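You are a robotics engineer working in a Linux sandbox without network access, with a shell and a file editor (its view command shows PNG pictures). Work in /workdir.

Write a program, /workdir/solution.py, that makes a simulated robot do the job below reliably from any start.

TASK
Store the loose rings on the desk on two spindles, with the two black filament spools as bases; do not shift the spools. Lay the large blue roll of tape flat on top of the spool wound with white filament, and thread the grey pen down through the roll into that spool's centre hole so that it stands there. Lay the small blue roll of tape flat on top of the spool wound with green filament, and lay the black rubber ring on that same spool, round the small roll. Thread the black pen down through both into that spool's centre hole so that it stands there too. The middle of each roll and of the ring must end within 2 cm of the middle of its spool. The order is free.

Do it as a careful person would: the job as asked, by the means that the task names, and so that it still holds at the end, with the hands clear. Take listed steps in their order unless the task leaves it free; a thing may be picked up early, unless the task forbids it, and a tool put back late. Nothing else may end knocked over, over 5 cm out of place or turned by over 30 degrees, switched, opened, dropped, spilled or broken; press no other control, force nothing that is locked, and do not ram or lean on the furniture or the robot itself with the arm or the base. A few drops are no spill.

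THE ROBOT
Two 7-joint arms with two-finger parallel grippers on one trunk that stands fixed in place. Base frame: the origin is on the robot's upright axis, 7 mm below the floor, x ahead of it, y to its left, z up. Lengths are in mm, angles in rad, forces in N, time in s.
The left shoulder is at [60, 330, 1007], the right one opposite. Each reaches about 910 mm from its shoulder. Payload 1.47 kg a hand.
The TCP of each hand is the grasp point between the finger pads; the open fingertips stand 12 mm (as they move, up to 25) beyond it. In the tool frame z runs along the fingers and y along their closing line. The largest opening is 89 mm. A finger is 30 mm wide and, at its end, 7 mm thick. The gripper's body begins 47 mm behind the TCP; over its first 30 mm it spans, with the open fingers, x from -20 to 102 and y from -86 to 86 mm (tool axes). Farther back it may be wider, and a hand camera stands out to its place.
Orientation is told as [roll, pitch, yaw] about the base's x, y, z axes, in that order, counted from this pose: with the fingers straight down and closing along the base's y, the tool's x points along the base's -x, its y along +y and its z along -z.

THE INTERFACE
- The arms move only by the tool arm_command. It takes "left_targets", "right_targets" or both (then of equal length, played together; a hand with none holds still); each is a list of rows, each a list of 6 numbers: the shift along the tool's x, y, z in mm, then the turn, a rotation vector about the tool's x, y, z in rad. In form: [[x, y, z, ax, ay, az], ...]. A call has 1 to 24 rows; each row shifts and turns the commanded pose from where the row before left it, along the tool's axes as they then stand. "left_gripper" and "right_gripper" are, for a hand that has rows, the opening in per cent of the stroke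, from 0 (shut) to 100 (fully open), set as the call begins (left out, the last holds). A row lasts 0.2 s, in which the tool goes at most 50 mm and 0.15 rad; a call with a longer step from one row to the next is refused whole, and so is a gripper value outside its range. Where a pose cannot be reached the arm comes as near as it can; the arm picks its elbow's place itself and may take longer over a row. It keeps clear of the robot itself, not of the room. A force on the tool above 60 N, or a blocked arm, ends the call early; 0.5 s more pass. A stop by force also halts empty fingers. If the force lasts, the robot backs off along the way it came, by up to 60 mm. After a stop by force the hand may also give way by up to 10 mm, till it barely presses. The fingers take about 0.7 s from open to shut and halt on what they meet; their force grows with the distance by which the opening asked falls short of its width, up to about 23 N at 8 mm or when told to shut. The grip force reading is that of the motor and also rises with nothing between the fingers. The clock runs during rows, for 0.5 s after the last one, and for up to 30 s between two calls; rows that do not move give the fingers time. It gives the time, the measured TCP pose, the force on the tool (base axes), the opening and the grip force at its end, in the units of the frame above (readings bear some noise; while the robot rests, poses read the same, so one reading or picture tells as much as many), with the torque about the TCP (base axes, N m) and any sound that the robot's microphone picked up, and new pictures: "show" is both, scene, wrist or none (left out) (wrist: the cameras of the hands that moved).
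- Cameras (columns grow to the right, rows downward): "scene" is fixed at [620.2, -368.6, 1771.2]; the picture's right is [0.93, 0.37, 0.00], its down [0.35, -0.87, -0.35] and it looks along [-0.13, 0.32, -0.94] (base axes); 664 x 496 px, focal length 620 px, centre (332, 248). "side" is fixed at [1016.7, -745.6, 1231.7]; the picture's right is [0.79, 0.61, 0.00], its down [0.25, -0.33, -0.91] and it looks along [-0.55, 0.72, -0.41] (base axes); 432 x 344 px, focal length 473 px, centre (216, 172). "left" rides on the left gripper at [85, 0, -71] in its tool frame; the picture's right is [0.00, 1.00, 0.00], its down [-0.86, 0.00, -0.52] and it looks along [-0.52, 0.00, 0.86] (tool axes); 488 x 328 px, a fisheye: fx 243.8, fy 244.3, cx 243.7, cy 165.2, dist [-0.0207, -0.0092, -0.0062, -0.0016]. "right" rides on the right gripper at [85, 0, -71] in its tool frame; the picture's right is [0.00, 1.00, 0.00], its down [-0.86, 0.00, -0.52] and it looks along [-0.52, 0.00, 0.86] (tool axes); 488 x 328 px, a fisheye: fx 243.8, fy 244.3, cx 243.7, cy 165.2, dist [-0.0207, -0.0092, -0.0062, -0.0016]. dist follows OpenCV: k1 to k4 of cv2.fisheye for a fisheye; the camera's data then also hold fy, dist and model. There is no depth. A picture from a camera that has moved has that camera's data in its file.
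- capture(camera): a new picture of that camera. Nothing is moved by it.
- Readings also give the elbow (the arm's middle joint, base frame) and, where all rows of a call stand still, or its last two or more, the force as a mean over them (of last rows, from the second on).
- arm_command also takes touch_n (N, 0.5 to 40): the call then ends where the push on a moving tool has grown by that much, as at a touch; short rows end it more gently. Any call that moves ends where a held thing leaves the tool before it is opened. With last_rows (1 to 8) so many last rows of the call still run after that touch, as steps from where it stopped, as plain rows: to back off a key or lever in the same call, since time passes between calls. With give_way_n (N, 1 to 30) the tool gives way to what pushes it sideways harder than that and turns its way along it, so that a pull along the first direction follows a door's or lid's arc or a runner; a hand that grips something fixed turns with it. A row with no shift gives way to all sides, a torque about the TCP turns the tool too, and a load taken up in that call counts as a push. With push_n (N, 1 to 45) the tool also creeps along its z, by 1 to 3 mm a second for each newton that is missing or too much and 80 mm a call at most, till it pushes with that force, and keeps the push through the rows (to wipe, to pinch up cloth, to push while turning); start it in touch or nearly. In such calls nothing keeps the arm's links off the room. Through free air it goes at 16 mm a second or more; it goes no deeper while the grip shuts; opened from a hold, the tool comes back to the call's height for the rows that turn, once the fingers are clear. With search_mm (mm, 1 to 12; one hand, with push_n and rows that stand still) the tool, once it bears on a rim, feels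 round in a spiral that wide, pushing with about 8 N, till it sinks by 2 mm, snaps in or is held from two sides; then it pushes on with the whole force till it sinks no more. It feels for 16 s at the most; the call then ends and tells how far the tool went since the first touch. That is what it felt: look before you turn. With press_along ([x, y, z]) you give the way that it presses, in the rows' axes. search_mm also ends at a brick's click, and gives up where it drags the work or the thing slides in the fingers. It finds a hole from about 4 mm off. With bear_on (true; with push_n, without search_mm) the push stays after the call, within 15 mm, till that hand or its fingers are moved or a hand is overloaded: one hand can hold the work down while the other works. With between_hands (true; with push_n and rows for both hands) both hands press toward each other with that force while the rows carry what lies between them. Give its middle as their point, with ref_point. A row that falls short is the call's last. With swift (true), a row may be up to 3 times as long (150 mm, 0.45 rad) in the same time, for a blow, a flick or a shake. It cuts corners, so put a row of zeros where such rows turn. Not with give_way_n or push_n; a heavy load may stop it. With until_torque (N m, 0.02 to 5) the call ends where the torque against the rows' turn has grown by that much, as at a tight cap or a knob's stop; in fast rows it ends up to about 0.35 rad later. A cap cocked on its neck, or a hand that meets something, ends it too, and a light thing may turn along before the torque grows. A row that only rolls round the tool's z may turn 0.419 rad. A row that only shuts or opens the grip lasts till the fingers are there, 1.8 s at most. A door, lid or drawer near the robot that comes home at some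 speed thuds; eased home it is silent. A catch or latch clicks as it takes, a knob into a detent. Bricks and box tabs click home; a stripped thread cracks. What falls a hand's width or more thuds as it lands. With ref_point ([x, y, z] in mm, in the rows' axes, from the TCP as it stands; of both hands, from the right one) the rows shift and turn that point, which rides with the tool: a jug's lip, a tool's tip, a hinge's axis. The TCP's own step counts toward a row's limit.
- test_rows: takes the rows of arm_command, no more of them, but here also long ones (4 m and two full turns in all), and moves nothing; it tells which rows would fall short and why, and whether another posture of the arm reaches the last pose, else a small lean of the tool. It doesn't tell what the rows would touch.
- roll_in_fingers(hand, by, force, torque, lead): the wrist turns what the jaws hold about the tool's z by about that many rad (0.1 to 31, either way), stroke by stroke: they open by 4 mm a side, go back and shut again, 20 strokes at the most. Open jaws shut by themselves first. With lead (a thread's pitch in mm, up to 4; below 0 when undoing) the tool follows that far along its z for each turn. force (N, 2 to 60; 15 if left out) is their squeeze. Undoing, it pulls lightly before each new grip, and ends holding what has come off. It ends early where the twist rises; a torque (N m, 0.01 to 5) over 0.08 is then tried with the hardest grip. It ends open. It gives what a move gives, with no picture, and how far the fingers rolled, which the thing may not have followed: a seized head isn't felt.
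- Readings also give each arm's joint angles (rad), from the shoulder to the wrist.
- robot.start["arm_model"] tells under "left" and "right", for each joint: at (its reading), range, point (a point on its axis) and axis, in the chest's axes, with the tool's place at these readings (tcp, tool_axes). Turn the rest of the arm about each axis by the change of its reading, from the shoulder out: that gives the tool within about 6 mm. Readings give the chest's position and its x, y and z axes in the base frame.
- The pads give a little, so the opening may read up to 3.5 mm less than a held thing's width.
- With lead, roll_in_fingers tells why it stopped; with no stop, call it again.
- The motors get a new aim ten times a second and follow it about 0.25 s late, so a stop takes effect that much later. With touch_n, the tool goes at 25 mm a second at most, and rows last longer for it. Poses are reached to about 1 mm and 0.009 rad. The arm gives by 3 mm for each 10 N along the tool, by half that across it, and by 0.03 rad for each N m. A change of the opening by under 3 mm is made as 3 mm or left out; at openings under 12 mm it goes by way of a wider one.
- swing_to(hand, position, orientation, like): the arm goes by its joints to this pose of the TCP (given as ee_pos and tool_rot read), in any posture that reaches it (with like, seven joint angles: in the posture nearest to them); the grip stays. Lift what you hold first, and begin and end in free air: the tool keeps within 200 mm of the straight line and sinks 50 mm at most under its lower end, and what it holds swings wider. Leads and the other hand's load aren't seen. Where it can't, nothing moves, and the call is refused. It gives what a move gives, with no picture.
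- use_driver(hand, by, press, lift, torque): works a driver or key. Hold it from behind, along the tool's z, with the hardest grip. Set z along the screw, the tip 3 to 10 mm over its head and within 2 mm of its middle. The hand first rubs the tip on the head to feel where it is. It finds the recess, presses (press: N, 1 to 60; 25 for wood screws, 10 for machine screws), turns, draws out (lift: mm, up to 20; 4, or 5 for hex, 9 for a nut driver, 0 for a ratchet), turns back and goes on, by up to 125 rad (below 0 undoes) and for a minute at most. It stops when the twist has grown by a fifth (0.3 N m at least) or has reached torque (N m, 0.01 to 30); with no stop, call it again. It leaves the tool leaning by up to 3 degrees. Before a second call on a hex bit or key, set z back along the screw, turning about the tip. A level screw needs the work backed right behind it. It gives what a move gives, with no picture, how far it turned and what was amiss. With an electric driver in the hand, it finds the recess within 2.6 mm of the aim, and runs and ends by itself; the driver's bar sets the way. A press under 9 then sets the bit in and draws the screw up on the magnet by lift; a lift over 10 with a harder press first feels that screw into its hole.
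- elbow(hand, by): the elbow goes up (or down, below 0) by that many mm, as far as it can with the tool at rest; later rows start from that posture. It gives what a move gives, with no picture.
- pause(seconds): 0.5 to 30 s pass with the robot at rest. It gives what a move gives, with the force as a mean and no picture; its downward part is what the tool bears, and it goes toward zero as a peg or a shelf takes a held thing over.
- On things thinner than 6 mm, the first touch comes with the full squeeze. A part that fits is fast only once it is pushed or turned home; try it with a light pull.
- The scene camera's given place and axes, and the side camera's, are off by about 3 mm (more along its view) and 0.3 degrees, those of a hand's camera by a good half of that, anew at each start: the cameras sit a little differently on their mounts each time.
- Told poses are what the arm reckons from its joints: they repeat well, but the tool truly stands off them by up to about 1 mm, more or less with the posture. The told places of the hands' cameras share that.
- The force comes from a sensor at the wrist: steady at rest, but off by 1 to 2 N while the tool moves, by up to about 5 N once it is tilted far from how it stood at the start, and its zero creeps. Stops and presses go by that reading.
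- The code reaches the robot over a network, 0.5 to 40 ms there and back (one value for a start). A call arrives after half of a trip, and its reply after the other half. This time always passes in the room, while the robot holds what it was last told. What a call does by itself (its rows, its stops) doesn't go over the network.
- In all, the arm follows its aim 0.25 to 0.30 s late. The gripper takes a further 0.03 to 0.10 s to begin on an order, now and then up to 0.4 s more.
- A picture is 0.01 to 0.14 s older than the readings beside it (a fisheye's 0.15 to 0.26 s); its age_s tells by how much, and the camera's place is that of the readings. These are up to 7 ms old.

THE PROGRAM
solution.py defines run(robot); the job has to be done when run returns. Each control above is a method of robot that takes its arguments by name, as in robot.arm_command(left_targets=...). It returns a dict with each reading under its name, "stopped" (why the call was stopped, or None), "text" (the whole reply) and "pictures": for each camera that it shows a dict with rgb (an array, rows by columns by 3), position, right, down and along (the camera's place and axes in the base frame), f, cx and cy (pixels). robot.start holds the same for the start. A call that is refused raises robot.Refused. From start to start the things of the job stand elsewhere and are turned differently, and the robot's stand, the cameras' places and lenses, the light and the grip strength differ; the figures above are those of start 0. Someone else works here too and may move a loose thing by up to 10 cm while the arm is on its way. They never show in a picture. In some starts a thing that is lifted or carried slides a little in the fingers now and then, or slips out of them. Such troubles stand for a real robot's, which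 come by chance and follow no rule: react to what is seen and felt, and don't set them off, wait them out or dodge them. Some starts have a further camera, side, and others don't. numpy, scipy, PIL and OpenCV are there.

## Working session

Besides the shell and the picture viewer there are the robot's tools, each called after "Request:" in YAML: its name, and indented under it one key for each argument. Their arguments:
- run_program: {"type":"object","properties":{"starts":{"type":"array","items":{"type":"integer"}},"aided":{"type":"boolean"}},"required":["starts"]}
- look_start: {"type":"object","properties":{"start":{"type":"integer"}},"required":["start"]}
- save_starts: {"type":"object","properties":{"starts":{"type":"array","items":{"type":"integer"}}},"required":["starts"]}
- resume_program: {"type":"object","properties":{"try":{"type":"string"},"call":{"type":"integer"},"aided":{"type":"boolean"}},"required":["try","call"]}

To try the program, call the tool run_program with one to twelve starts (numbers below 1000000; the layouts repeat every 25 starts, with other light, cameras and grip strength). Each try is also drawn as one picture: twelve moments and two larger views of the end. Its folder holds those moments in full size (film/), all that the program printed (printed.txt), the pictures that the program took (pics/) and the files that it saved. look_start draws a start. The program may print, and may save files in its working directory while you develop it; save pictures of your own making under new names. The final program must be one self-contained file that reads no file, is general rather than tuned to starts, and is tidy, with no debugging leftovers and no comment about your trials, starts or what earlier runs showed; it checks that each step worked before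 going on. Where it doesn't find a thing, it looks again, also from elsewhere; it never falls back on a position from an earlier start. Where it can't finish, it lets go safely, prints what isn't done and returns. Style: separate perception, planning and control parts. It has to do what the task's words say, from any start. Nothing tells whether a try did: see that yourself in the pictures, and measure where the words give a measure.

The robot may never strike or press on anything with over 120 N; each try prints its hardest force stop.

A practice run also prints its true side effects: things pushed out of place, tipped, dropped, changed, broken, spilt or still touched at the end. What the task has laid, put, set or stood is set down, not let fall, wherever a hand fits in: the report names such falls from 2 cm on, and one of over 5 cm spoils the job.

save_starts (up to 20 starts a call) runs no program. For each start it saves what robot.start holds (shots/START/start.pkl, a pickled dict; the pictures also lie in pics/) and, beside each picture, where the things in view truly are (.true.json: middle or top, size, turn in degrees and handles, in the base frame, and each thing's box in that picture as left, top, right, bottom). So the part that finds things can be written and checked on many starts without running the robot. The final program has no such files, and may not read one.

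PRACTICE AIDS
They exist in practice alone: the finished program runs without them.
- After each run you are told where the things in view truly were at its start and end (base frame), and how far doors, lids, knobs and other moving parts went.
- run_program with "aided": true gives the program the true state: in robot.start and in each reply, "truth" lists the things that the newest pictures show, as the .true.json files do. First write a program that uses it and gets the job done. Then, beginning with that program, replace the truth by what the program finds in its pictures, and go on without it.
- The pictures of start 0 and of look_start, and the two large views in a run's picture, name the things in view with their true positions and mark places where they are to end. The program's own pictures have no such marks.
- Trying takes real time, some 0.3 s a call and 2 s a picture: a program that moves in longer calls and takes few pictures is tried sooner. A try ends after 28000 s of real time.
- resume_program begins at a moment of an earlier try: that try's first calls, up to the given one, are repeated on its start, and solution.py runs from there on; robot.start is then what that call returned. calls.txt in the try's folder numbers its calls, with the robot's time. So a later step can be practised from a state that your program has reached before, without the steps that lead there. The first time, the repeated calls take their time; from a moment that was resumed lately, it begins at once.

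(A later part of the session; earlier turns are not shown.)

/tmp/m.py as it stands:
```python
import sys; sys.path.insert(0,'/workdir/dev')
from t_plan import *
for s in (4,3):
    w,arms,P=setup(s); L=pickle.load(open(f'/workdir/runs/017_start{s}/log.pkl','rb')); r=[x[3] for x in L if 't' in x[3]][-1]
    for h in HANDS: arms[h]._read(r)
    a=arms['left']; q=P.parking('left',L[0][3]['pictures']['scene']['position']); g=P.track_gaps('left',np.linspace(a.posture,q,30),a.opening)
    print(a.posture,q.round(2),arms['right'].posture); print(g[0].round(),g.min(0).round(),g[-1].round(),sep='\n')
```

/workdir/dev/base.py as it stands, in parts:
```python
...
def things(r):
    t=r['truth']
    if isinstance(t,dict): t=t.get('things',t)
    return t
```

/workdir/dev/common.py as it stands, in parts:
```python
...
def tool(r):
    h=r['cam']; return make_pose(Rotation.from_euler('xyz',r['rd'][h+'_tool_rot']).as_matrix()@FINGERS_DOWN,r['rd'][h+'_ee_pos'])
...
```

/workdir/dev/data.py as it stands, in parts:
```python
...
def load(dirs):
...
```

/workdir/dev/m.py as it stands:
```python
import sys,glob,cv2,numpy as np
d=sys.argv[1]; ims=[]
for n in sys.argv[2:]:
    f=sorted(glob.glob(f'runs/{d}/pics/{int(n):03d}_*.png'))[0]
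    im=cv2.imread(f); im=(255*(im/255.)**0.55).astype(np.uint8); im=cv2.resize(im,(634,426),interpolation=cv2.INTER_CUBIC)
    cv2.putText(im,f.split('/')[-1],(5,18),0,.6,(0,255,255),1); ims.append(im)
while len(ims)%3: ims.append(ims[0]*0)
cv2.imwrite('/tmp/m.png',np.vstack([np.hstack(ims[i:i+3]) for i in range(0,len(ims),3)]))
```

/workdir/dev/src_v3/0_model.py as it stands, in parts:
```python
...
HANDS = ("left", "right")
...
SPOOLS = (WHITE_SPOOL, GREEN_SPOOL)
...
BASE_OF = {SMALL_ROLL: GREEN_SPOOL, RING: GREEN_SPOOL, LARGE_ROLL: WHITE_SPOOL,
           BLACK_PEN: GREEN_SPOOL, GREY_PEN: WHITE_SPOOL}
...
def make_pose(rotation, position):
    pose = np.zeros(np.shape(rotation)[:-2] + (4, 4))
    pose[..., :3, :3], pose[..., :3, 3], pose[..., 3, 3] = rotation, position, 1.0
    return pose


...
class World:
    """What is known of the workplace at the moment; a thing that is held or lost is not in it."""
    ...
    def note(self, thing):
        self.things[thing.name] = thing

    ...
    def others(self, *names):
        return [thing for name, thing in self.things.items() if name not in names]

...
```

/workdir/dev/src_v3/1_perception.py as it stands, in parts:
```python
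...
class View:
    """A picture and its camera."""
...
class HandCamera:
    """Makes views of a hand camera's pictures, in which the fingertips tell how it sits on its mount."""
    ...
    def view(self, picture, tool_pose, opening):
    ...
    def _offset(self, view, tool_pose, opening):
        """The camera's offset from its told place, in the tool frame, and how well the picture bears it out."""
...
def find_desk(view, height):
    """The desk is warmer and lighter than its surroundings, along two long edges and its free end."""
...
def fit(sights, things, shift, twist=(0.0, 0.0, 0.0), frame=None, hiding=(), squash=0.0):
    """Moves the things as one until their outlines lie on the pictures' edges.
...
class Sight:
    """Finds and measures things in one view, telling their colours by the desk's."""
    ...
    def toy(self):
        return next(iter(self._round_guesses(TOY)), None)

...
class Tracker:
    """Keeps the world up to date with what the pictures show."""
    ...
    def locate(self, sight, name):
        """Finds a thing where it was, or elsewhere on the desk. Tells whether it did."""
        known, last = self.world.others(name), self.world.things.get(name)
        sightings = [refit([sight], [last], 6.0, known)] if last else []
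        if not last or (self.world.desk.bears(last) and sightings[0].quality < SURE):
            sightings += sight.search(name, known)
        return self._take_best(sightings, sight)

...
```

```bash
cd /workdir && cat src/2_planning.py
```

```text
# ======================================================================================
# Planning
# ======================================================================================

JOINT_MARGIN = 0.08
LEAST_ELBOW_BEND = 0.62
LEAST_WRIST_BEND = 0.3
BASE_BALLS, LINK_BALLS = 3, 11
ARMS_APART = 20.0
TRAVEL_MARGIN = 25.0
CARRY_MARGIN = 12.0
WORK_MARGIN = 2.5
APPROACH_HEIGHT = 35.0
LOOK_DISTANCE = 85.0
CAMERA_FREE_SIGHT = 0.35
PEN_LIFT = 10.0
PEN_SWAY = 0.2
# The ring is set down a little towards the hand, so that it rests firmly as the fingers open.
RING_OFFSET = 7.0
# The ring is carried this much higher than other things, as it can droop in the fingers.
RING_HEADROOM = 7.0


@dataclass(frozen=True)
class Grip:
    """A thing's width, the openings before, while and after it is held, and the fingertips' height over its foot."""
    width: float
    before: tuple
    during: float
    after: float
    floor_gap: float


PEN_GRIP = Grip(9.2, (28.0, 20.0), 8.0, 26.0, 0.7)
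GRIPS = {RING: Grip(20.0, (42.0, 29.0), 10.0, 30.0, 1.5), LARGE_ROLL: Grip(18.0, (42.0, 30.0), 10.0, 32.0, 5.0),
         SMALL_ROLL: Grip(62.0, (84.0, 72.0), 54.0, 72.0, 6.0), GREY_PEN: PEN_GRIP, BLACK_PEN: PEN_GRIP}


class Kinematics:
    """The geometry of one arm; every method takes a stack of postures or poses."""

    def __init__(self, model, chest):
        self.at = np.array(model["at"])
        self.points = np.array(model["point"]) + chest
        self.axes = unit(np.array(model["axis"]))
        tool_axes = Rotation.from_matrix(np.array(model["tool_axes"]).T).as_matrix()
        self.tool = make_pose(tool_axes, np.array(model["tcp"]) + chest)
        self.low, self.high = (np.array(model["range"]) + [JOINT_MARGIN, -JOINT_MARGIN]).T
        self.low[3], self.low[5] = LEAST_ELBOW_BEND, LEAST_WRIST_BEND
        self.shoulder = self.points[0]
        drawn_in = make_pose(turn(UP, np.pi) @ FINGERS_DOWN, self.shoulder + [265.0, 0.0, 70.0])
        self.fold = self.solve(drawn_in[None])[0][0, 1:6]

    def folded(self, heading, roll):
        """The posture with the hand drawn in, high and pointing down, at these angles of the outer joints."""
        return np.r_[heading, self.fold, roll]

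    def forward(self, joints):
        """The tool's poses, and a point on each joint's axis and that axis."""
        rotation, offset = np.tile(np.eye(3), (len(joints), 1, 1)), np.zeros((len(joints), 3))
        points, axes = [], []
        for point, axis, angle in zip(self.points, self.axes, (joints - self.at).T):
            points.append(rotation @ point + offset)
            axes.append(rotation @ axis)
            rotation = rotation @ turn(axis, angle)
            offset = points[-1] - rotation @ point
        return make_pose(rotation, offset) @ self.tool, np.stack(points, 1), np.stack(axes, 1)

    def pose(self, posture):
        return self.forward(posture[None])[0][0]

    def _step(self, joints, goals, damping, locked=()):
        """The least joint motion towards the goals, and how far off these are (m and rad)."""
        poses, points, axes = self.forward(joints)
        spin = goals[:, :3, :3] @ np.swapaxes(poses[:, :3, :3], 1, 2)
        error = np.c_[(goals[:, :3, 3] - poses[:, :3, 3]) / 1000, Rotation.from_matrix(spin).as_rotvec()]
        effect = np.concatenate([np.cross(axes, poses[:, None, :3, 3] - points) / 1000, axes], 2)
        effect[:, list(locked)] = 0.0
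        normal = np.swapaxes(effect, 1, 2) @ effect + damping * np.eye(6)
        return (effect @ np.linalg.solve(normal, error[..., None]))[..., 0], np.linalg.norm(error, axis=1)

    def slack(self, joints):
        """How far postures are from the nearest joint limit."""
        return np.minimum(joints - self.low, self.high - joints).min(-1)

    def solve(self, goals, swivel=0.0):
        """Elbow-up postures for the poses, and which of them are usable."""
        reach = goals[:, :3, 3] - 250.0 * goals[:, :3, 2] - self.shoulder
        joints = np.tile([0.0, 0.3, swivel, 1.7, 0.0, 1.15, 0.0], (len(goals), 1))
        joints[:, 0] = np.arctan2(reach[:, 1], reach[:, 0]) * np.sign(self.axes[0, 2])
        poses, _, axes = self.forward(joints)
        have, want = poses[:, :3, 1], goals[:, :3, 1]
        joints[:, 6] = np.arctan2((np.cross(have, want) * axes[:, 6]).sum(1), (have * want).sum(1))
        for damping in np.geomspace(1e-2, 1e-6, 18):
            step, error = self._step(joints, goals, damping, locked=[2])
            joints += step / np.maximum(1.0, np.abs(step).max(1, keepdims=True) / 0.4)
        joints = (joints + np.pi) % (2 * np.pi) - np.pi
        return joints, (error < 5e-4) & (self.slack(joints) > 0)

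    def follow(self, posture, waypoints, pivot=TCP):
        """The postures that the arm takes on straight lines through the poses; None if it cannot."""
        track, start = [posture], self.pose(posture)
        least_slack = min(0.0, self.slack(posture)) - 0.02
        for waypoint in waypoints:
            for goal in straight_line(start, waypoint, 14.0, 0.07, pivot):
                joints = track[-1][None]
                for _ in range(2):
                    step, error = self._step(joints, goal[None], 1e-6)
                    joints = joints + step
                jump = np.abs(joints[0] - track[-1]).max()
                if error[0] > 0.02 or jump > 0.3 or self.slack(joints[0]) < least_slack:
                    return None
                track.append(joints[0])
            start = waypoint
        return np.array(track)

    def balls(self, joints):
        """The tool's poses, and centres and radii of balls that enclose the links, from the base on."""
        poses, points, _ = self.forward(joints)
        shoulder, elbow, wrist = points[:, 1], points[:, 3], points[:, 5]
        centres = np.concatenate([np.linspace(shoulder - UP * 200.0, shoulder - UP * 100.0, 2, axis=1),
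                                  np.linspace(shoulder, elbow, 4, axis=1),
                                  np.linspace(elbow, wrist, 6, axis=1)[:, 1:]], 1)
        return poses, centres, np.full(centres.shape[1], 85.0)


def pinch_pose(point, closing, down, lean, depth, width):
    """The pose whose pads meet at a point, the fingertips reaching depth below it.

    The hand leans about its closing line; a lean above zero raises the camera's side.
    """
    ahead, slant = np.cross(closing, down), max(abs(lean), 1e-6)
    rotation = np.c_[ahead, closing, down] @ turn((0.0, 1.0, 0.0), lean)
    behind = depth * np.tan(slant)
    before = min(depth / np.tan(slant), FINGER_WIDTH / np.cos(slant) - behind)
    side = 1.0 if lean >= 0 else -1.0
    corner = point + down * depth - side * ahead * (before - behind) / 2
    return make_pose(rotation, corner - rotation @ [-side * FINGER_WIDTH / 2, 0.0, fingertip_reach(width)])


def way_out(pose, rise=APPROACH_HEIGHT):
    """The poses just over a work pose and farther back, from where the hand camera sees the work."""
    above = shifted(pose, UP * rise)
    return above, shifted(above, -LOOK_DISTANCE * pose[..., :3, 2])


@dataclass(frozen=True, eq=False)
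class Grasp:
    """A way to take a thing; hand and posture (at the look pose) are filled in by the planner."""
    thing: Thing
    pose: np.ndarray
    opening: float
    cost: float
    hand: str = None
    posture: np.ndarray = None

    @property
    def held(self):
        """The thing in the tool frame."""
        return self.thing.moved(np.linalg.inv(self.pose))


def ring_grasps(thing):
    """Grasps by the wall, or right across a thing that fits between the fingers."""
    shape, grip = thing.shape, GRIPS[thing.name]
    radius = 0.0 if 2 * shape.outer < FULL_OPENING else (shape.inner + shape.outer) / 2
    depth = shape.length / 2 - grip.floor_gap
    leans = np.radians([0, 10, -10, 20, -20, 28, 35, 42, 48, 54, 60])
    for spoke, side, lean in product(spokes(thing.axis, 24), (1, -1) if radius else (1,), leans):
        pose = pinch_pose(thing.centre + radius * spoke, side * spoke, -thing.axis, lean, depth, grip.width)
        for rank, opening in enumerate(grip.before):
            yield Grasp(thing, pose, opening, 3.0 * abs(lean) + 4.0 * lean ** 2 + 1.5 * rank)


def pen_grasps(pen, leans, offsets, depths):
    """Grasps at offsets from the middle towards either end, with the hand leaning over that end.

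    A pen that stands on its end is taken by its head, from any side. Each list begins with what is best.
    """
    if pen.is_upright_pen and not pen.is_leaning_pen:
        sides = product([pen.axis * np.sign(pen.axis[2])], spokes(pen.axis, 8))
    else:
        sides = product((pen.axis, -pen.axis), [-unit(UP - pen.axis * pen.axis[2])])
    for axis, down in sides:
        for choice in product(*map(enumerate, (np.radians(leans), offsets, depths, PEN_GRIP.before))):
            ranks, (lean, offset, depth, opening) = zip(*choice)
            pose = pinch_pose(pen.centre + offset * axis, np.cross(axis, down), down, lean, depth, PEN_GRIP.width)
            yield Grasp(replace(pen, axis=axis), pose, opening, np.dot(ranks, (0.4, 0.4, 1.5, 1.5)))


def grasps_for(thing, goal, is_perched):
    """The ways to take a thing to its goal. A pen that is to stand is taken near its head, at a slant."""
    if thing.name not in PENS:
        return list(ring_grasps(thing))
    depths = [10.0] * is_perched + [PEN_SHAPE.outer - PEN_GRIP.floor_gap]
    if goal.is_upright_pen:
        return list(pen_grasps(thing, (45, 38, 52, 30, 22), (42.0, 30.0, 52.0), depths))
    return list(pen_grasps(thing, (0, 15, -15, 30, 45), (0.0, 20.0, -20.0, 40.0, -40.0, 52.0, 61.0), depths))


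def set_down_pose(held, goal, rotation):
    """The tool pose, turned as little as possible from a rotation, that brings a held thing to its goal."""
    rotation = least_turn(rotation @ held.axis, goal.axis) @ rotation
    offset = rotation @ held.centre
    return make_pose(rotation, goal.centre - offset - RING_OFFSET * unit(offset * LEVEL) * (held.name == RING))


def set_down_poses(held, goal):
    """The tool poses that bring a held thing to its goal, turned every way about the vertical that serves."""
    if goal.tilt < 1.0:
        pose, headings = set_down_pose(held, goal, FINGERS_DOWN), np.radians(np.arange(0, 360, 10))
    else:
        pose = set_down_pose(held, replace(goal, axis=np.array([1.0, 0.0, 0.0])), FINGERS_DOWN)
        headings = np.arctan2(goal.axis[1], goal.axis[0]) + np.array([0.0, np.pi])
    return make_pose(turn(UP, headings), goal.centre) @ shifted(pose, -goal.centre)


def descents(held, goal, rotation):
    """Ways to lower a thing, the best first: the pose to come down over, and the one to end at.

    The grip squashes the ring towards the hand, so it passes the small roll farther out.
    """
    final = set_down_pose(held, goal, rotation)
    ahead = unit(final[:3, :3] @ held.foot * LEVEL)
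    if held.name == RING:
        return [(shifted(final, (RING_OFFSET + offset) * ahead), final) for offset in (2.0, 7.0, -3.0)]
    offsets = (0.0, -9.0, 9.0) if goal.is_upright_pen else (0.0, 0.0)
    return [(shifted(final, offset * ahead),) * 2 for offset in offsets]


def likeness(poses, pose):
    """From 0 to 1, how near poses are to another one."""
    difference = (poses - pose)[:, :3] / [1.0, 1.0, 1.0, 60.0]
    return np.exp(-(difference ** 2).sum((1, 2)))


def crowding(clearance):
    """The cost of passing close to something."""
    return 4.0 * np.clip(1 - clearance / 22.0, 0.0, None) ** 2


class Planner:
    """Chooses grasps, set-down poses and ways that are in reach and clear of everything known."""

    def __init__(self, world, arms, scene_eye):
        self.world, self.arms, self.scene_eye = world, arms, scene_eye
        self.parking_headings = {hand: self._parking_heading(hand) for hand in HANDS}
        self.failed = []

    def gaps(self, centres, radii, ignore=(), may_touch_desk=False):
        """For each set of balls, its distance from each obstacle."""
        heights = self.world.desk.distance(centres)
        distances = [np.where(may_touch_desk & (heights > -0.5), np.inf, heights)]
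        sway = PEN_SWAY * np.clip(heights, 0.0, PEN_SHAPE.length)
        distances += [thing.distance(centres) - sway * thing.is_upright_pen for thing in self.world.others(*ignore)]
        distances += self.world.desk.fitting_distances(centres)
        return np.stack([(distance - radii).min(-1) for distance in distances], -1)

    def hand_clearance(self, poses, opening, ignore):
        """The hand's clearance at work, where the fingers are meant to come down to the desk."""
        centres, radii, is_finger = hand_balls(opening)
        return self.gaps(apply(poses, centres), radii, ignore, is_finger).min(-1)

    def _body(self, hand, track, opening):
        poses, centres, radii = self.arms[hand].kinematics.balls(track)
        hand_centres, hand_radii, _ = hand_balls(round(opening))
        return np.concatenate([centres, apply(poses, hand_centres)], 1), np.r_[radii, hand_radii]

    def track_gaps(self, hand, track, opening, other_posture, ignore=()):
        """For each posture, the arm's distance from each obstacle and the other arm, and the hand's from its base."""
        centres, radii = self._body(hand, track, opening)
        other_centres, other_radii = self._body(other_hand(hand), other_posture[None], FULL_OPENING)
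        robot = [[(cdist(own, other_centres[0]) - other_radii - radii[:, None]).min() - ARMS_APART,
                  (cdist(own[LINK_BALLS:], own[:BASE_BALLS]) - radii[:BASE_BALLS] - radii[LINK_BALLS:, None]).min()]
                 for own in centres]
        return np.c_[self.gaps(centres[:, BASE_BALLS:], radii[BASE_BALLS:], ignore), robot]

    @staticmethod
    def keeps_clear(gaps, margin):
        """Whether a way keeps the margin, or at least the distance that its two ends have."""
        return bool((gaps >= np.minimum(margin, np.minimum(gaps[0], gaps[-1]) - 1.5)).all())

    def route(self, hand, goal, opening):
        """Postures through which the empty arm can swing to a posture."""
        start, other_posture = self.arms[hand].posture, self.arms[other_hand(hand)].posture
        for margin, detour in self._detours(self.arms[hand].kinematics, start, goal):
            stops = [start, *detour, goal]
            legs = [np.linspace(a, b, 3 + int(np.abs((b - a) * [4, 4, 3, 3, 2, 2, 1]).max() / 0.15))
                    for a, b in zip(stops, stops[1:])]
            if self.keeps_clear(self.track_gaps(hand, np.concatenate(legs), opening, other_posture), margin):
                return stops[1:]
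        raise Setback(f"the {hand} arm has no clear way")

    @staticmethod
    def _detours(kinematics, start, goal):
        """Pairs of margin and postures to pass: first with the hand drawn in, then scattered round the direct way."""
        def drawn_in(posture, share):
            return posture + share * (kinematics.folded(posture[0], posture[6]) - posture)

        detours = [[], [drawn_in((start + goal) / 2, 0.4)], [drawn_in(start, 0.5)], [drawn_in(goal, 0.5)]]
        detours += [[drawn_in(start, share), drawn_in(goal, share)] for share in (0.5, 1.0)]
        ahead = [kinematics.folded(0.0, posture[6]) for posture in (start, goal)]
        detours += [ahead, [drawn_in(start, 1.0), *ahead, drawn_in(goal, 1.0)]]
        yield from product((TRAVEL_MARGIN, CARRY_MARGIN), detours)
        random = np.random.default_rng(0)
        scattered = start + random.random((200, 1)) * (goal - start) + random.normal(0.0, 0.25, (200, 7))
        detours += [[posture] for posture in scattered if kinematics.slack(posture) > 0.0]
        yield from product((TRAVEL_MARGIN, CARRY_MARGIN, WORK_MARGIN), detours)

    def parking(self, hand):
        return self.arms[hand].kinematics.folded(self.parking_headings[hand], self.arms[hand].posture[6])

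    def _parking_heading(self, hand):
        """The heading to which the folded arm can turn to be off the work area and out of the scene camera's sight."""
        headings, rolls = np.linspace(0.3, -1.7, 21), np.linspace(-2.4, 2.4, 4)
        postures = np.array([self.arms[hand].kinematics.folded(*pair) for pair in product(headings, rolls)])
        centres, radii = self._body(hand, postures, FULL_OPENING)
        centres, radii = centres[:, BASE_BALLS:].reshape(len(headings), -1, 3), np.tile(radii[BASE_BALLS:], len(rolls))
        area = self.world.desk.to_base(list(product(np.linspace(0, WORK_AREA_LENGTH, 6),
                                                    np.linspace(0, DESK_DEPTH, 6), [0.0])))
        sight = np.concatenate([*np.linspace(area, self.scene_eye, 12), area + UP * 350.0])
        aside = np.array([(cdist(body, sight).min(1) - radii).min() for body in centres])
        room = np.minimum.accumulate(self.gaps(centres, radii).min(1))
        merit = np.minimum(aside, 130.0) + 3 * np.minimum(room, 50.0) - 20 * np.abs(headings)
        return headings[np.argmax(merit - 1000.0 * (room < TRAVEL_MARGIN))]

    def viewpoints(self, point, hands, slant, distance):
        """Pairs of hand and posture whose camera looks at a point at a slant.

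        The nearest comes first; each further one is as far as can be from those before it.
        """
        sight = np.array([-np.sin(CAMERA_FREE_SIGHT), 0.0, np.cos(CAMERA_FREE_SIGHT)])
        leaning = FINGERS_DOWN @ turn((0.0, 1.0, 0.0), CAMERA_FREE_SIGHT - slant)
        rotations = turn(UP, np.radians(np.arange(0, 360, 15))) @ leaning
        poses = make_pose(rotations, point - rotations @ (CAMERA_PLACE + distance * sight))
        options = []
        for hand in hands:
            postures, usable = self.arms[hand].kinematics.solve(poses)
            room = self.track_gaps(hand, postures, FULL_OPENING, self.parking(other_hand(hand))).min(1)
            usable &= room > TRAVEL_MARGIN
            options += [(hand, postures[i], rotations[i] @ sight) for i in np.flatnonzero(usable)]
        options.sort(key=lambda option: np.abs(option[1] - self.arms[option[0]].posture).sum())
        chosen = options[:1]
        for _ in options[1:8]:
            chosen.append(min(options, key=lambda option: max(option[2] @ earlier[2] for earlier in chosen)))
        return [option[:2] for option in chosen]

    def next_move(self, name):
        """A grasp and the goal for what it takes: the named thing's own, or a place aside for it or for a neighbour."""
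        thing, goal, ring = self.world.things[name], self.world.goal(name), self.world.things.get(RING)
        if name == SMALL_ROLL and ring and goal.gap(ring) < 20.0:
            to_move = [ring]
        elif grasp := self.grasp(thing, goal):
            return grasp, goal
        elif self.world.is_stored(name):
            raise Setback(f"there is no way to straighten the {name}")
        else:
            to_move = [thing, *(other for other in self.world.others(name, TOY, *SPOOLS)
                                if thing.gap(other) < 25.0 and not other.is_upright_pen)]
        for other in to_move:
            if move := self.relay(other, self.world.goal(other.name)):
                return move
        raise Setback(f"there is no way to take the {name}")

    def _grasps_in_reach(self, thing, goal):
        """The grasps that a hand can get to, the easiest first."""
        grasps = grasps_for(thing, goal, not self.world.desk.bears(thing))
        poses = np.array([grasp.pose for grasp in grasps])
        options = []
        for hand, swivel in product(HANDS, (0.0, 0.5, -0.5) if thing.name in PENS else (0.0,)):
            arm = self.arms[hand]
            at_work, work_usable = arm.kinematics.solve(poses, swivel)
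            at_look, look_usable = arm.kinematics.solve(way_out(poses)[1], swivel)
            strain = 4.0 * np.clip(0.35 - arm.kinematics.slack(at_work), 0.0, None) + abs(swivel)
            strain += 0.08 * np.abs(at_look - arm.posture).sum(1)
            strain += sum(3.0 * likeness(poses, failed.pose) for failed in self.failed if failed.hand == hand)
            options += [replace(grasps[i], hand=hand, posture=at_look[i], cost=grasps[i].cost + strain[i])
                        for i in np.flatnonzero(work_usable & look_usable)]
        return sorted(options, key=lambda grasp: grasp.cost)

    def grasp(self, thing, goal):
        """The best grasp from which the same hand can bring the thing to the goal, or None."""
        best = None
        for option in self._grasps_in_reach(thing, goal):
            bound = best.cost if best else np.inf
            if option.cost >= bound:
                break
            clearance = self._approach_clearance(option)
            cost = option.cost + crowding(clearance)
            if cost >= bound or clearance < WORK_MARGIN:
                continue
            cost += min((extra for extra, _ in self._set_downs(option.hand, option.held, goal, option.posture)),
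                        default=np.inf)
            if cost < bound and self._works_out(option, goal):
                best = replace(option, cost=cost)
        return best

    def adjusted(self, grasp, goal):
        """The grasp, moved to where its thing is now seen; None if that is far or does not work out."""
        before, now = grasp.thing, self.world.things[grasp.thing.name]
        if np.linalg.norm(now.centre - before.centre) > 20.0 or abs(now.axis @ before.axis) < 0.98:
            return None
        rotation = least_turn(before.axis, now.axis)
        motion = make_pose(rotation, now.centre - rotation @ before.centre)
        grasp = replace(grasp, thing=before.moved(motion), pose=motion @ grasp.pose,
                        posture=self.arms[grasp.hand].posture)
        return grasp if self._approach_clearance(grasp) > 0.5 and self._works_out(grasp, goal) else None

    def relay(self, thing, goal):
        """A grasp and a free place on the desk from which the thing can then be taken to its goal, or None."""
        desk = self.world.desk
        spots = desk.to_base(list(product(np.arange(60.0, WORK_AREA_LENGTH - 50.0, 40.0),
                                          np.arange(130.0, DESK_DEPTH - 50.0, 40.0), [0.0])))
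        axes = spokes(UP, 8)[:4] if thing.name in PENS else [UP]
        places = [replace(thing, axis=axis).laid_on(spot) for spot, axis in product(spots, axes)]
        room = np.array([min(self.gaps(centres, radii, [thing.name], True).min(), desk.inset(centres).min() + 20.0)
                         for centres, radii in map(Thing.balls, places)])
        detour = np.array([np.linalg.norm(place.centre - thing.centre) for place in places])
        if not any(self._approach_clearance(grasp) >= WORK_MARGIN for grasp in self._grasps_in_reach(thing, places[0])):
            return None
        for index in np.argsort(0.2 * detour - np.minimum(room, 50.0))[:60]:
            grasp = room[index] > 20.0 and self.grasp(places[index], goal) and self.grasp(thing, places[index])
            if grasp:
                return grasp, places[index]
        return None

    def _approach_clearance(self, grasp):
        """The hand's clearance on its way down; it is spared the margin to what a perched thing lies on."""
        above, look = way_out(grasp.pose)
        poses = np.concatenate([straight_line(look, above, 30.0, 1.0), straight_line(above, grasp.pose, 12.0, 1.0)])
        spared = 0.0 if self.world.desk.bears(grasp.thing) else WORK_MARGIN
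        return self.hand_clearance(poses, grasp.opening, [grasp.thing.name]).min() + spared

    def _works_out(self, grasp, goal):
        track = self.arms[grasp.hand].kinematics.follow(grasp.posture, [way_out(grasp.pose)[0], grasp.pose])
        return (track is not None and self._links_clear(grasp.hand, track)
                and self.carry(grasp.hand, track[-1], grasp.held, goal) is not None)

    def _links_clear(self, hand, track):
        """Whether the links are clear of the room, and the whole arm of the robot."""
        _, centres, radii = self.arms[hand].kinematics.balls(track)
        if self.gaps(centres[:, BASE_BALLS:], radii[BASE_BALLS:]).min() <= 0.0:
            return False
        return self.track_gaps(hand, track, FULL_OPENING, self.parking(other_hand(hand)))[:, -2:].min() > CARRY_MARGIN

    def _set_downs(self, hand, held, goal, posture):
        """Pairs of cost and tool pose for setting a held thing down, the best first."""
        kinematics = self.arms[hand].kinematics
        poses = set_down_poses(held, goal)
        postures, usable = kinematics.solve(poses)
        if not usable.any():
            return []
        poses, postures = poses[usable], postures[usable]
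        clearance = self.hand_clearance(poses, GRIPS[held.name].after, (held.name, BASE_OF[held.name]))
        costs = (crowding(clearance) - crowding(clearance.max()) + 0.15 * np.abs(postures - posture).sum(1)
                 + 4.0 * np.clip(0.35 - kinematics.slack(postures), 0.0, None))
        return [(costs[i], poses[i]) for i in np.argsort(costs) if clearance[i] > WORK_MARGIN]

    def hover_height(self, goal):
        """How far over its goal a thing is clear of what is stacked there."""
        tops = [thing.top[2] for thing in self.world.others(goal.name, *PENS)
                if level_distance(thing.centre, goal.centre) < SPOOL_SHAPE.outer]
        return max([goal.foot[2], *tops]) - goal.foot[2] + CARRY_MARGIN + 8.0 + RING_HEADROOM * (goal.name == RING)

    def carry(self, hand, posture, held, goal):
        """Poses that take a held thing's foot on straight lines to just over its goal; or None."""
        kinematics, other_posture = self.arms[hand].kinematics, self.parking(other_hand(hand))
        start, (centres, radii) = kinematics.pose(posture), held.balls()
        for _, final in self._set_downs(hand, held, goal, posture)[:6]:
            for way in self._ways(start, shifted(final, UP * self.hover_height(goal)), held, goal):
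                track = kinematics.follow(posture, way, held.foot)
                if track is None:
                    break
                gaps = np.c_[self.track_gaps(hand, track, GRIPS[held.name].width, other_posture, [held.name]),
                             self.gaps(apply(kinematics.forward(track)[0], centres), radii, [held.name])]
                if self.keeps_clear(gaps, CARRY_MARGIN):
                    ending = kinematics.follow(track[-1], [final, *way_out(final)])
                    if ending is not None and self._links_clear(hand, ending):
                        return way
                    break
        return None

    def _ways(self, start, hover, held, goal):
        """Ways to carry a thing, the lowest first. A pen is set upright with its foot close over the desk."""
        rise = max(held.moved(hover).foot[2] - held.moved(start).foot[2], 0.0)
        if goal.is_upright_pen:
            lifted = shifted(start, UP * PEN_LIFT)
            foot = held.moved(lifted).foot
            in_hole = np.linalg.norm(foot - goal.foot) < SPOOL_SHAPE.length
            for spot in [goal.foot + UP * PEN_LIFT] if in_hole else [self._roomy_spot(foot, held.name), foot]:
                upright = shifted(hover, spot - held.moved(hover).foot)
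                yield [lifted, upright, shifted(upright, UP * (rise - PEN_LIFT)), hover]
        for share in (1.0,) if held.name == RING else (0.3, 0.6, 1.0):
            yield [shifted(start, UP * share * rise), hover]
        for extra in (30.0, 110.0):
            yield [shifted(start, UP * (rise + extra)), shifted(hover, UP * extra), hover]

    def _roomy_spot(self, near, name):
        """A point level with and close to another that is well away from all things and the desk's edges."""
        spots = near + np.concatenate([radius * spokes(UP, 16) for radius in range(0, 141, 20)])
        room = np.minimum(self.gaps(spots[:, None], np.zeros(1), [name], True).min(-1), self.world.desk.inset(spots))
        return spots[np.argmax(np.minimum(room, 80.0) - 0.3 * level_distance(spots, near))]


def other_hand(hand):
    return HANDS[1 - HANDS.index(hand)]
```

```bash
cd /workdir && cat dev/common.py dev/data.py dev/t_desk.py dev/t_first.py dev/rec.py dev/build.sh dev/ed.py | cut -c1-220
```

```text
import sys,time; sys.path.insert(0,'/workdir/dev')
from data import *
exec(open('/workdir/src/0_model.py').read()+open('/workdir/src/1_perception.py').read())
D=pickle.load(open('/workdir/dev/desk.pkl','rb'))
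def tdesk(s):
    O,u,v,z=D[s%25]; return Desk(np.r_[O,z],np.array([[*u,0],[*v,0],[0,0,1.]]))
def tool(r):
    h=r['cam']; return make_pose(Rotation.from_euler('xyz',r['rd'][h+'_tool_rot']).as_matrix()@FINGERS_DOWN,r['rd'][h+'_ee_pos'])
CAMS={}
def mkview(r):
    return CAMS.setdefault((r['dir'],r['cam']),HandCamera()).view(r['pic'],tool(r),r['rd'][r['cam']+'_width']) if r['cam'] in HANDS else View(r['pic'])
def tthings(r):
    out={}
    for n,t in r['truth'].items():
        a=np.radians(t['yaw']); ax=UP
        if n in PENS and np.diff(t['foot_top_z'])[0]<100: ax=np.array([np.cos(a),np.sin(a),0])
        out[n]=Thing(n,np.array(t['centre'],float),ax)
    return out
def draw(r,view,things,hid=(),k=1):
    im=gamma(r['pic']['rgb']).copy(); im[view.usable<.5]=im[view.usable<.5]//2+np.uint8([60,0,0]); im=cv2.resize(im,None,fx=k,fy=k,interpolation=cv2.INTER_CUBIC)
    for t in things:
        p=outline(t,view.eye)[0]
        for u in view.project(p[view.shows(p,[*things,*hid])]): cv2.circle(im,tuple(((u+.5)*k-.5).round().astype(int).tolist()),k//2,(0,255,0),-1)
    return im
def crop(r,v,things,hid=(),half=80,k=2):
    im=np.pad(draw(r,v,things,hid,k),((400,400),(400,400),(0,0))); x,y=np.clip(v.project(things[0].centre),0,r['pic']['rgb'].shape[1::-1]).astype(int)*k+400
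    return im[y-half*k:y+half*k,x-half*k:x+half*k]
import pickle,glob,json,numpy as np,cv2,os
KIND={'rubber ring':'ball stand','small roll':'insulating tape','large roll':'masking tape','grey pen':'pen','black pen':'pen','white spool':'filament spool','green spool':'filament spool','red toy':'rubber stress toy'}
def name_truth(T,prev):
    out=dict(prev)
    for n,k in KIND.items():
        c=[t for t in T if t['name']==k]
        if k in('pen','filament spool'):
            if len(c)==2: out[n]=c[n in('black pen','green spool')]
            elif len(c)==1 and n in prev:
                twins=[m for m in KIND if KIND[m]==k and m in prev]
                if min(twins,key=lambda m:np.linalg.norm(np.subtract(prev[m]['centre'],c[0]['centre'])))==n: out[n]=c[0]
        elif c: out[n]=c[0]
    return out
def load(dirs):
    R=[]
    for d in dirs:
        L=pickle.load(open(d+'/log.pkl','rb')); tr={}; s=int(d.split('start')[-1])
        for i,(n,tag,k,r) in enumerate(L):
            tr=name_truth(r.get('truth',[]),tr)
            if 't' in r: rd={a:b for a,b in r.items() if a not in('pictures','truth','text')}
            if n=='capture': R.append(dict(s=s,i=i,tag=tag,cam=k['camera'],pic=r['pictures'][k['camera']],truth=tr,rd=rd,dir=d))
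    return R
def gamma(im,g=.6): return (255*(np.clip(im,0,255)/255.)**g).astype(np.uint8)
def montage(ims,n,f='/tmp/a.png'):
    ims=list(ims)
    while len(ims)%n: ims.append(ims[0]*0)
    m=np.vstack([np.hstack(ims[i:i+n]) for i in range(0,len(ims),n)]); cv2.imwrite(f,m[:,:,::-1] if m.ndim==3 else m)
if __name__=='__main__':
    R=load(sorted(glob.glob('/workdir/runs/00[56]_*'))); pickle.dump(R,open('/workdir/dev/set1.pkl','wb')); print(len(R))
import sys,time; sys.path.insert(0,'/workdir/dev')
from data import *
exec(open('/workdir/src/0_model.py').read()+open('/workdir/src/1_perception.py').read())
R=pickle.load(open('/workdir/dev/set1.pkl','rb')); D=pickle.load(open('/workdir/dev/desk.pkl','rb'))
P=[(s,pickle.load(open(f'/workdir/shots/{s}/start.pkl','rb'))['pictures']['scene']) for s in range(15)]+[(r['s'],r['pic']) for r in R if r['tag']=='survey']
for s,p in P:
    t=time.time(); d=find_desk(View(p),740.); O,u,v,z=D[s]
    print(s,(d.corner[:2]-O).round(),round(np.degrees(angle_between(d.axes[0,:2],u)),1),round(time.time()-t,1),end=' | ')
# first survey on all recorded scene pictures, also with added grain
import sys; sys.path.insert(0,'/workdir/dev')
from common import *
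F=pickle.load(open('/workdir/dev/first.pkl','rb')); Q={}
for s,r in sorted(F.items()):
    T=tthings(r); v=View(r['pic']); d=find_desk(v,740.); w=World(d); K=Tracker(w); S=Sight(v,d); ac=K._accept
    K._accept=lambda x:(Q.setdefault(x.thing.name,[]).append((round(float(x.quality),2),s)),ac(x))[1]
    if toy:=S.toy(): w.note(toy)
    for n in (*SPOOLS,*BASE_OF): K.locate(S,n)
    for n in (*SPOOLS,*BASE_OF):
        e=min(level_distance(w.things[n].centre,T[m].centre) for m in (SPOOLS if n in SPOOLS else [n])) if n in w.things else -1
        if e<0 or e>18: print(s,n,round(e))
for n in Q: print(n,sorted(Q[n])[:7])


# ---- development recorder ----
class _Rec:
    def __init__(s,robot):
        s._r=robot; s.start=robot.start; s.Refused=robot.Refused; s.log=[('start','',{},robot.start)]
    def __getattr__(s,n):
        f=getattr(s._r,n)
        def g(**k):
            import sys
            fr=sys._getframe(1); st=[]
            while fr and len(st)<9: st.append(fr.f_code.co_name); fr=fr.f_back
            r=f(**k); s.log.append((n,'<'.join(x for x in st if x not in('w','g')),k,r))
            return r
        return g
_run=run
def run(robot):
    import pickle,time
    r=_Rec(robot); ev=[]; out=open('trace.txt','w')
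    def brief(x):
        if isinstance(x,Thing): return f'{x.name}{x.centre.round(1).tolist()}'+(f'ax{x.axis.round(2).tolist()}' if x.tilt>.005 else '')
        if isinstance(x,Sighting): return f'<{brief(x.thing)} v{x.in_view:.2f} e{x.edges:.2f} c{x.colour:.2f}>'
        if isinstance(x,Grasp): return f'G({x.hand} cost{x.cost:.1f} lean{np.degrees(np.arcsin(x.pose[2,0])):.0f} o{x.opening:.0f} {x.pose[:3,3].round().tolist()})'
        if isinstance(x,(list,tuple)): return '['+' '.join(filter(None,map(brief,x)))+']'
        if isinstance(x,(str,bool,np.bool_,type(None))): return str(x)
        if isinstance(x,float): return f'{x:.2f}'
        return ''
    depth=[0]
    def wrap(cls,n):
        f=getattr(cls,n)
        def w(self,*a,**k):
            t=time.process_time(); depth[0]+=1
            try: v=f(self,*a,**k)
            except Setback as e: v='SETBACK '+str(e); raise
            except Exception as e: v='ERROR'; raise
            finally:
                depth[0]-=1
                print(len(r.log)-1,' '*depth[0]+n,brief(a[:2]),'->',brief(v),'%.1fs'%(time.process_time()-t),file=out,flush=True)
                if isinstance(v,Sighting): ev.append((len(r.log)-1,n,v.thing.name,v.thing.centre,v.thing.axis,v.in_view,v.edges,v.colour))
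            return v
        setattr(cls,n,w)
    for cls,ns in ((Sight,'greenness spindle_length'),(Tracker,[n for n in vars(Tracker) if n[0]!='_']+['_accept','_spindle_sightings']),(Planner,'next_move adjusted relay'),(World,'set_desk_height'),(Job,'survey look_fo
        for n in (ns.split() if isinstance(ns,str) else ns): wrap(cls,n)
    try: _run(r)
    finally: pickle.dump(r.log,open('log.pkl','wb')); pickle.dump(ev,open('ev.pkl','wb'))
#!/bin/sh
cd /workdir
cat src/0_model.py src/1_perception.py src/2_planning.py src/3_control.py src/4_job.py > solution.py
[ "$1" = final ] || cat dev/rec.py >> solution.py
python3 -m py_compile solution.py
M,P,L,C,J=['/workdir/src/'+x for x in('0_model.py','1_perception.py','2_planning.py','3_control.py','4_job.py')]
def sub(path, old, new):
    s=open(path).read(); assert s.count(old)==1,(path,old,s.count(old)); open(path,'w').write(s.replace(old,new))
def between(path, a, b, new):
    s=open(path).read(); i=s.index(a); j=s.index(b,i+1) if b else len(s); open(path,'w').write(s[:i]+new+s[j:])
```

```bash
cd /workdir && python dev/m.py 050_start218 4 8 11 16 52 55
```

```text
(no output)
```

View /tmp/m.png

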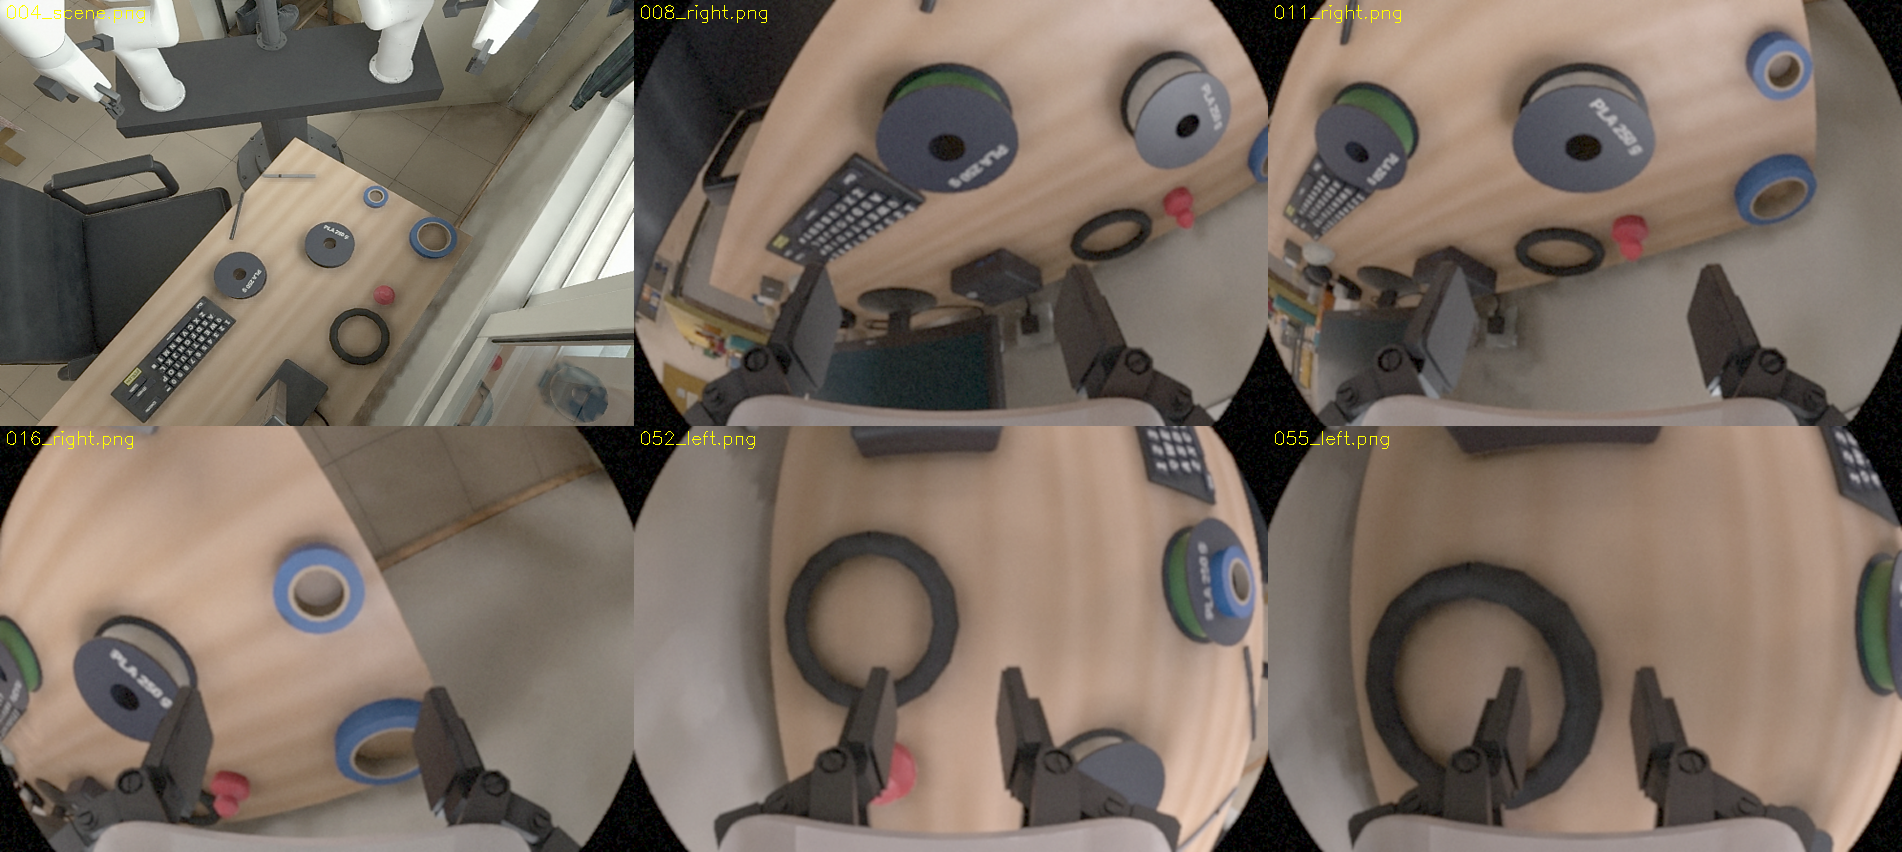

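```bash
cd /workdir && cat > dev/t_height.py <<'E'
# desk height from the first two spool pictures of runs, against the truth
import sys,re; sys.path.insert(0,'/workdir/dev')
from common import *
def pic(f):
    p=json.load(open(f[:-4]+'.json')); p['rgb']=cv2.imread(f)[:,:,::-1].copy(); return p
R0=pickle.load(open('/workdir/shots/0/start.pkl','rb'))
def campose(p): return make_pose(Rotation.from_matrix(np.array([p['right'],p['down'],p['along']]).T).as_matrix(),np.array(p['position']))
MOUNT={h:np.linalg.inv(tool(dict(cam=h,rd=R0)))@campose(R0['pictures'][h]) for h in HANDS}
def toolof(p,h): return campose(p)@np.linalg.inv(MOUNT[h])
def files(d): return sorted(glob.glob(d+'/pics/*.png'),key=lambda f:int(f.split('/')[-1].split('_')[0]))
TZ={175:767,176:764,177:765,178:757,179:758,180:761,181:753,182:764,183:768,184:761,185:767,186:754,212:757,213:763,214:759,215:750,216:765,217:765,218:758,219:768,220:768,221:752,222:753,223:755}
if __name__=='__main__':
    print(MOUNT['left'].round(3))
    for d in sys.argv[1:]:
        s=int(d.split('start')[-1]); F=[f for f in files(d) if '/000_' not in f]
        v=View(pic(F[0])); desk=find_desk(v,740.); w=World(desk); K=Tracker(w); S=Sight(v,desk)
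        if toy:=S.toy(): w.note(toy)
        for n in (*SPOOLS,*BASE_OF): K.locate(S,n)
        cams={h:HandCamera() for h in HANDS}; out=[]
        for f,n in zip(F[1:3],SPOOLS):
            h='left' if 'left' in f else 'right'; p=pic(f); o=cams[h]._offset(View(p),toolof(p,h),88.8)
            sg=Sight(cams[h].view(p,toolof(p,h),88.8),desk)
            x=fit([sg],[w.things[n]],(6.,6.,6.),hiding=w.others(n))
            sg0=Sight(View(p),desk); x0=fit([sg0],[w.things[n]],(6.,6.,6.),hiding=w.others(n))
            out.append(f"{h[0]} off{o[0].round(1).tolist()} s{o[1]:.2f} {x.thing.centre[:2].round(1).tolist()} dz{x.thing.centre[2]-TZ[s]:+.1f} q{x.quality:.2f} raw{x0.thing.centre[2]-TZ[s]:+.1f}")
        print(s,' | '.join(out),flush=True)
E
export OMP_NUM_THREADS=1; (python dev/t_height.py runs/049_* > /tmp/a.txt 2>&1 &  python dev/t_height.py runs/050_* > /tmp/b.txt 2>&1; wait); cat /tmp/a.txt /tmp/b.txt
```

```text
[[-1.00e-03 -8.55e-01 -5.19e-01  8.42e+01]
 [ 1.00e+00 -2.00e-03  0.00e+00  1.20e+00]
 [-1.00e-03 -5.19e-01  8.55e-01 -7.06e+01]
 [ 0.00e+00  0.00e+00  0.00e+00  1.00e+00]]
175 r off[-3.9, 0.3, 1.5] s0.47 [661.0, -220.7] dz-1.6 q0.98 raw-1.8 | r off[-3.9, 0.3, 1.8] s0.43 [567.5, -78.6] dz-1.9 q1.00 raw-2.1
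176 l off[2.4, -2.1, -1.8] s0.28 [490.9, 412.4] dz-0.8 q0.96 raw-0.8 | l off[2.4, -1.8, -1.5] s0.31 [651.2, 395.0] dz-1.6 q0.90 raw-1.6
177 r off[-1.5, -1.2, 0.3] s0.38 [621.0, -76.3] dz-2.3 q0.98 raw-2.7 | r off[-0.9, -1.2, -0.9] s0.38 [668.3, -277.2] dz-2.1 q0.93 raw-2.8
178 r off[-3.6, 1.5, 0.9] s0.29 [584.7, -202.6] dz-2.3 q0.90 raw-2.3 | r off[-2.7, 1.5, 0.3] s0.40 [583.5, 23.0] dz-0.5 q0.98 raw-1.3
179 r off[-0.3, 0.3, -2.1] s0.38 [674.1, -135.5] dz-3.3 q0.99 raw-3.3 | r off[-0.3, 0.3, -1.5] s0.45 [594.0, -17.0] dz-1.5 q1.00 raw-2.9
180 r off[5.1, -0.6, -4.8] s0.39 [579.4, -72.4] dz+1.7 q1.00 raw-0.5 | r off[-1.5, 3.0, 1.2] s0.30 [572.3, -336.2] dz+1.7 q0.99 raw-0.5
181 l off[0.3, -0.3, -1.2] s0.44 [617.3, 72.2] dz+0.2 q0.98 raw-0.8 | l off[0.9, -0.3, -1.2] s0.32 [669.8, -126.8] dz-0.5 q0.96 raw-1.5
182 r off[-0.6, 0.3, -4.5] s0.44 [567.2, -61.2] dz-1.3 q0.99 raw-5.4 | r off[-0.3, 0.3, -3.9] s0.31 [621.2, -245.6] dz-1.6 q0.95 raw-5.6
183 l off[0.3, -1.5, 0.0] s0.34 [598.1, -46.6] dz-1.4 q0.96 raw-1.4 | l off[0.3, -1.8, 0.0] s0.28 [595.1, -338.0] dz-1.8 q0.96 raw-1.8
184 r off[-3.0, 0.3, 0.3] s0.37 [683.6, -182.2] dz-2.2 q0.99 raw-2.2 | r off[-3.0, 0.3, 0.3] s0.50 [601.3, -47.4] dz-0.9 q1.00 raw-1.8
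185 l off[0.0, -0.3, -0.3] s0.42 [633.6, 74.6] dz-1.9 q0.99 raw-2.2 | l off[-0.3, -0.3, 0.3] s0.30 [717.5, -100.5] dz-2.6 q0.93 raw-2.9
186 l off[-1.2, -0.6, 0.0] s0.46 [601.7, 18.5] dz-0.8 q1.00 raw-1.3 | l off[-1.2, -0.6, -0.6] s0.31 [674.9, -145.9] dz-1.6 q0.98 raw-2.0
[[-1.00e-03 -8.55e-01 -5.19e-01  8.42e+01]
 [ 1.00e+00 -2.00e-03  0.00e+00  1.20e+00]
 [-1.00e-03 -5.19e-01  8.55e-01 -7.06e+01]
 [ 0.00e+00  0.00e+00  0.00e+00  1.00e+00]]
212 l off[0.6, -2.4, 0.9] s0.51 [653.9, 58.5] dz-0.2 q1.00 raw+0.8 | l off[0.3, -2.1, 0.6] s0.31 [664.9, -230.5] dz-0.2 q0.95 raw+0.8
213 r off[-3.0, 0.0, 0.0] s0.48 [511.1, -134.5] dz-0.0 q0.98 raw-1.2 | r off[-3.0, 0.0, 0.0] s0.33 [642.9, -322.7] dz-1.1 q0.92 raw-2.3
214 r off[-0.3, 1.2, -0.9] s0.45 [572.0, -110.7] dz-0.8 q0.99 raw-1.8 | r off[-0.3, 1.2, -0.6] s0.54 [486.0, 154.3] dz-0.6 q1.00 raw-1.4
215 l off[-0.3, -1.5, 2.4] s0.44 [562.5, -43.6] dz-0.6 q0.99 raw+1.3 | l off[0.0, -1.2, 1.8] s0.40 [676.1, -236.3] dz-1.4 q0.98 raw+0.4
216 r off[-1.5, 3.6, 0.9] s0.31 [667.3, -212.8] dz-1.3 q0.99 raw-1.3 | r off[-1.2, 3.3, 0.0] s0.43 [596.5, -76.3] dz-0.7 q0.99 raw-1.2
217 l off[-1.2, -2.4, 2.1] s0.34 [682.9, 176.2] dz+2.5 q1.00 raw+2.5 | l off[-0.9, -2.4, 3.9] s0.42 [534.6, 418.0] dz-0.9 q1.00 raw+2.0
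218 r off[0.6, 2.1, -3.3] s0.31 [669.5, -172.0] dz-7.0 q0.98 raw-7.0 | r off[-0.3, 2.4, -3.3] s0.39 [620.6, 51.4] dz-4.1 q1.00 raw-6.9
219 l off[-1.2, -1.5, 1.8] s0.24 [687.1, 311.5] dz+1.4 q0.91 raw+1.4 | l off[-1.2, -1.8, 2.7] s0.32 [532.8, 399.7] dz+1.9 q0.97 raw+1.9
220 l off[0.9, -1.5, 0.0] s0.43 [566.2, 3.9] dz-1.0 q0.99 raw-0.7 | l off[1.5, -1.5, -0.3] s0.24 [623.8, -159.3] dz-1.8 q0.93 raw-1.5
221 r off[-1.5, 0.3, -0.6] s0.47 [693.9, -140.7] dz-0.7 q0.99 raw-1.8 | r off[-1.2, 0.3, -0.3] s0.43 [654.1, 34.8] dz-0.1 q0.99 raw-1.0
222 l off[2.1, -2.7, -2.7] s0.35 [552.8, 69.2] dz-0.7 q1.00 raw-0.7 | l off[1.5, -2.1, -1.8] s0.30 [641.6, -149.4] dz-1.0 q0.96 raw-1.0
223 r off[-1.8, -0.3, -3.3] s0.49 [616.5, -43.2] dz+1.3 q0.99 raw-2.4 | r off[-1.5, -0.6, -3.3] s0.47 [681.4, -224.7] dz+0.5 q0.98 raw-3.0
```

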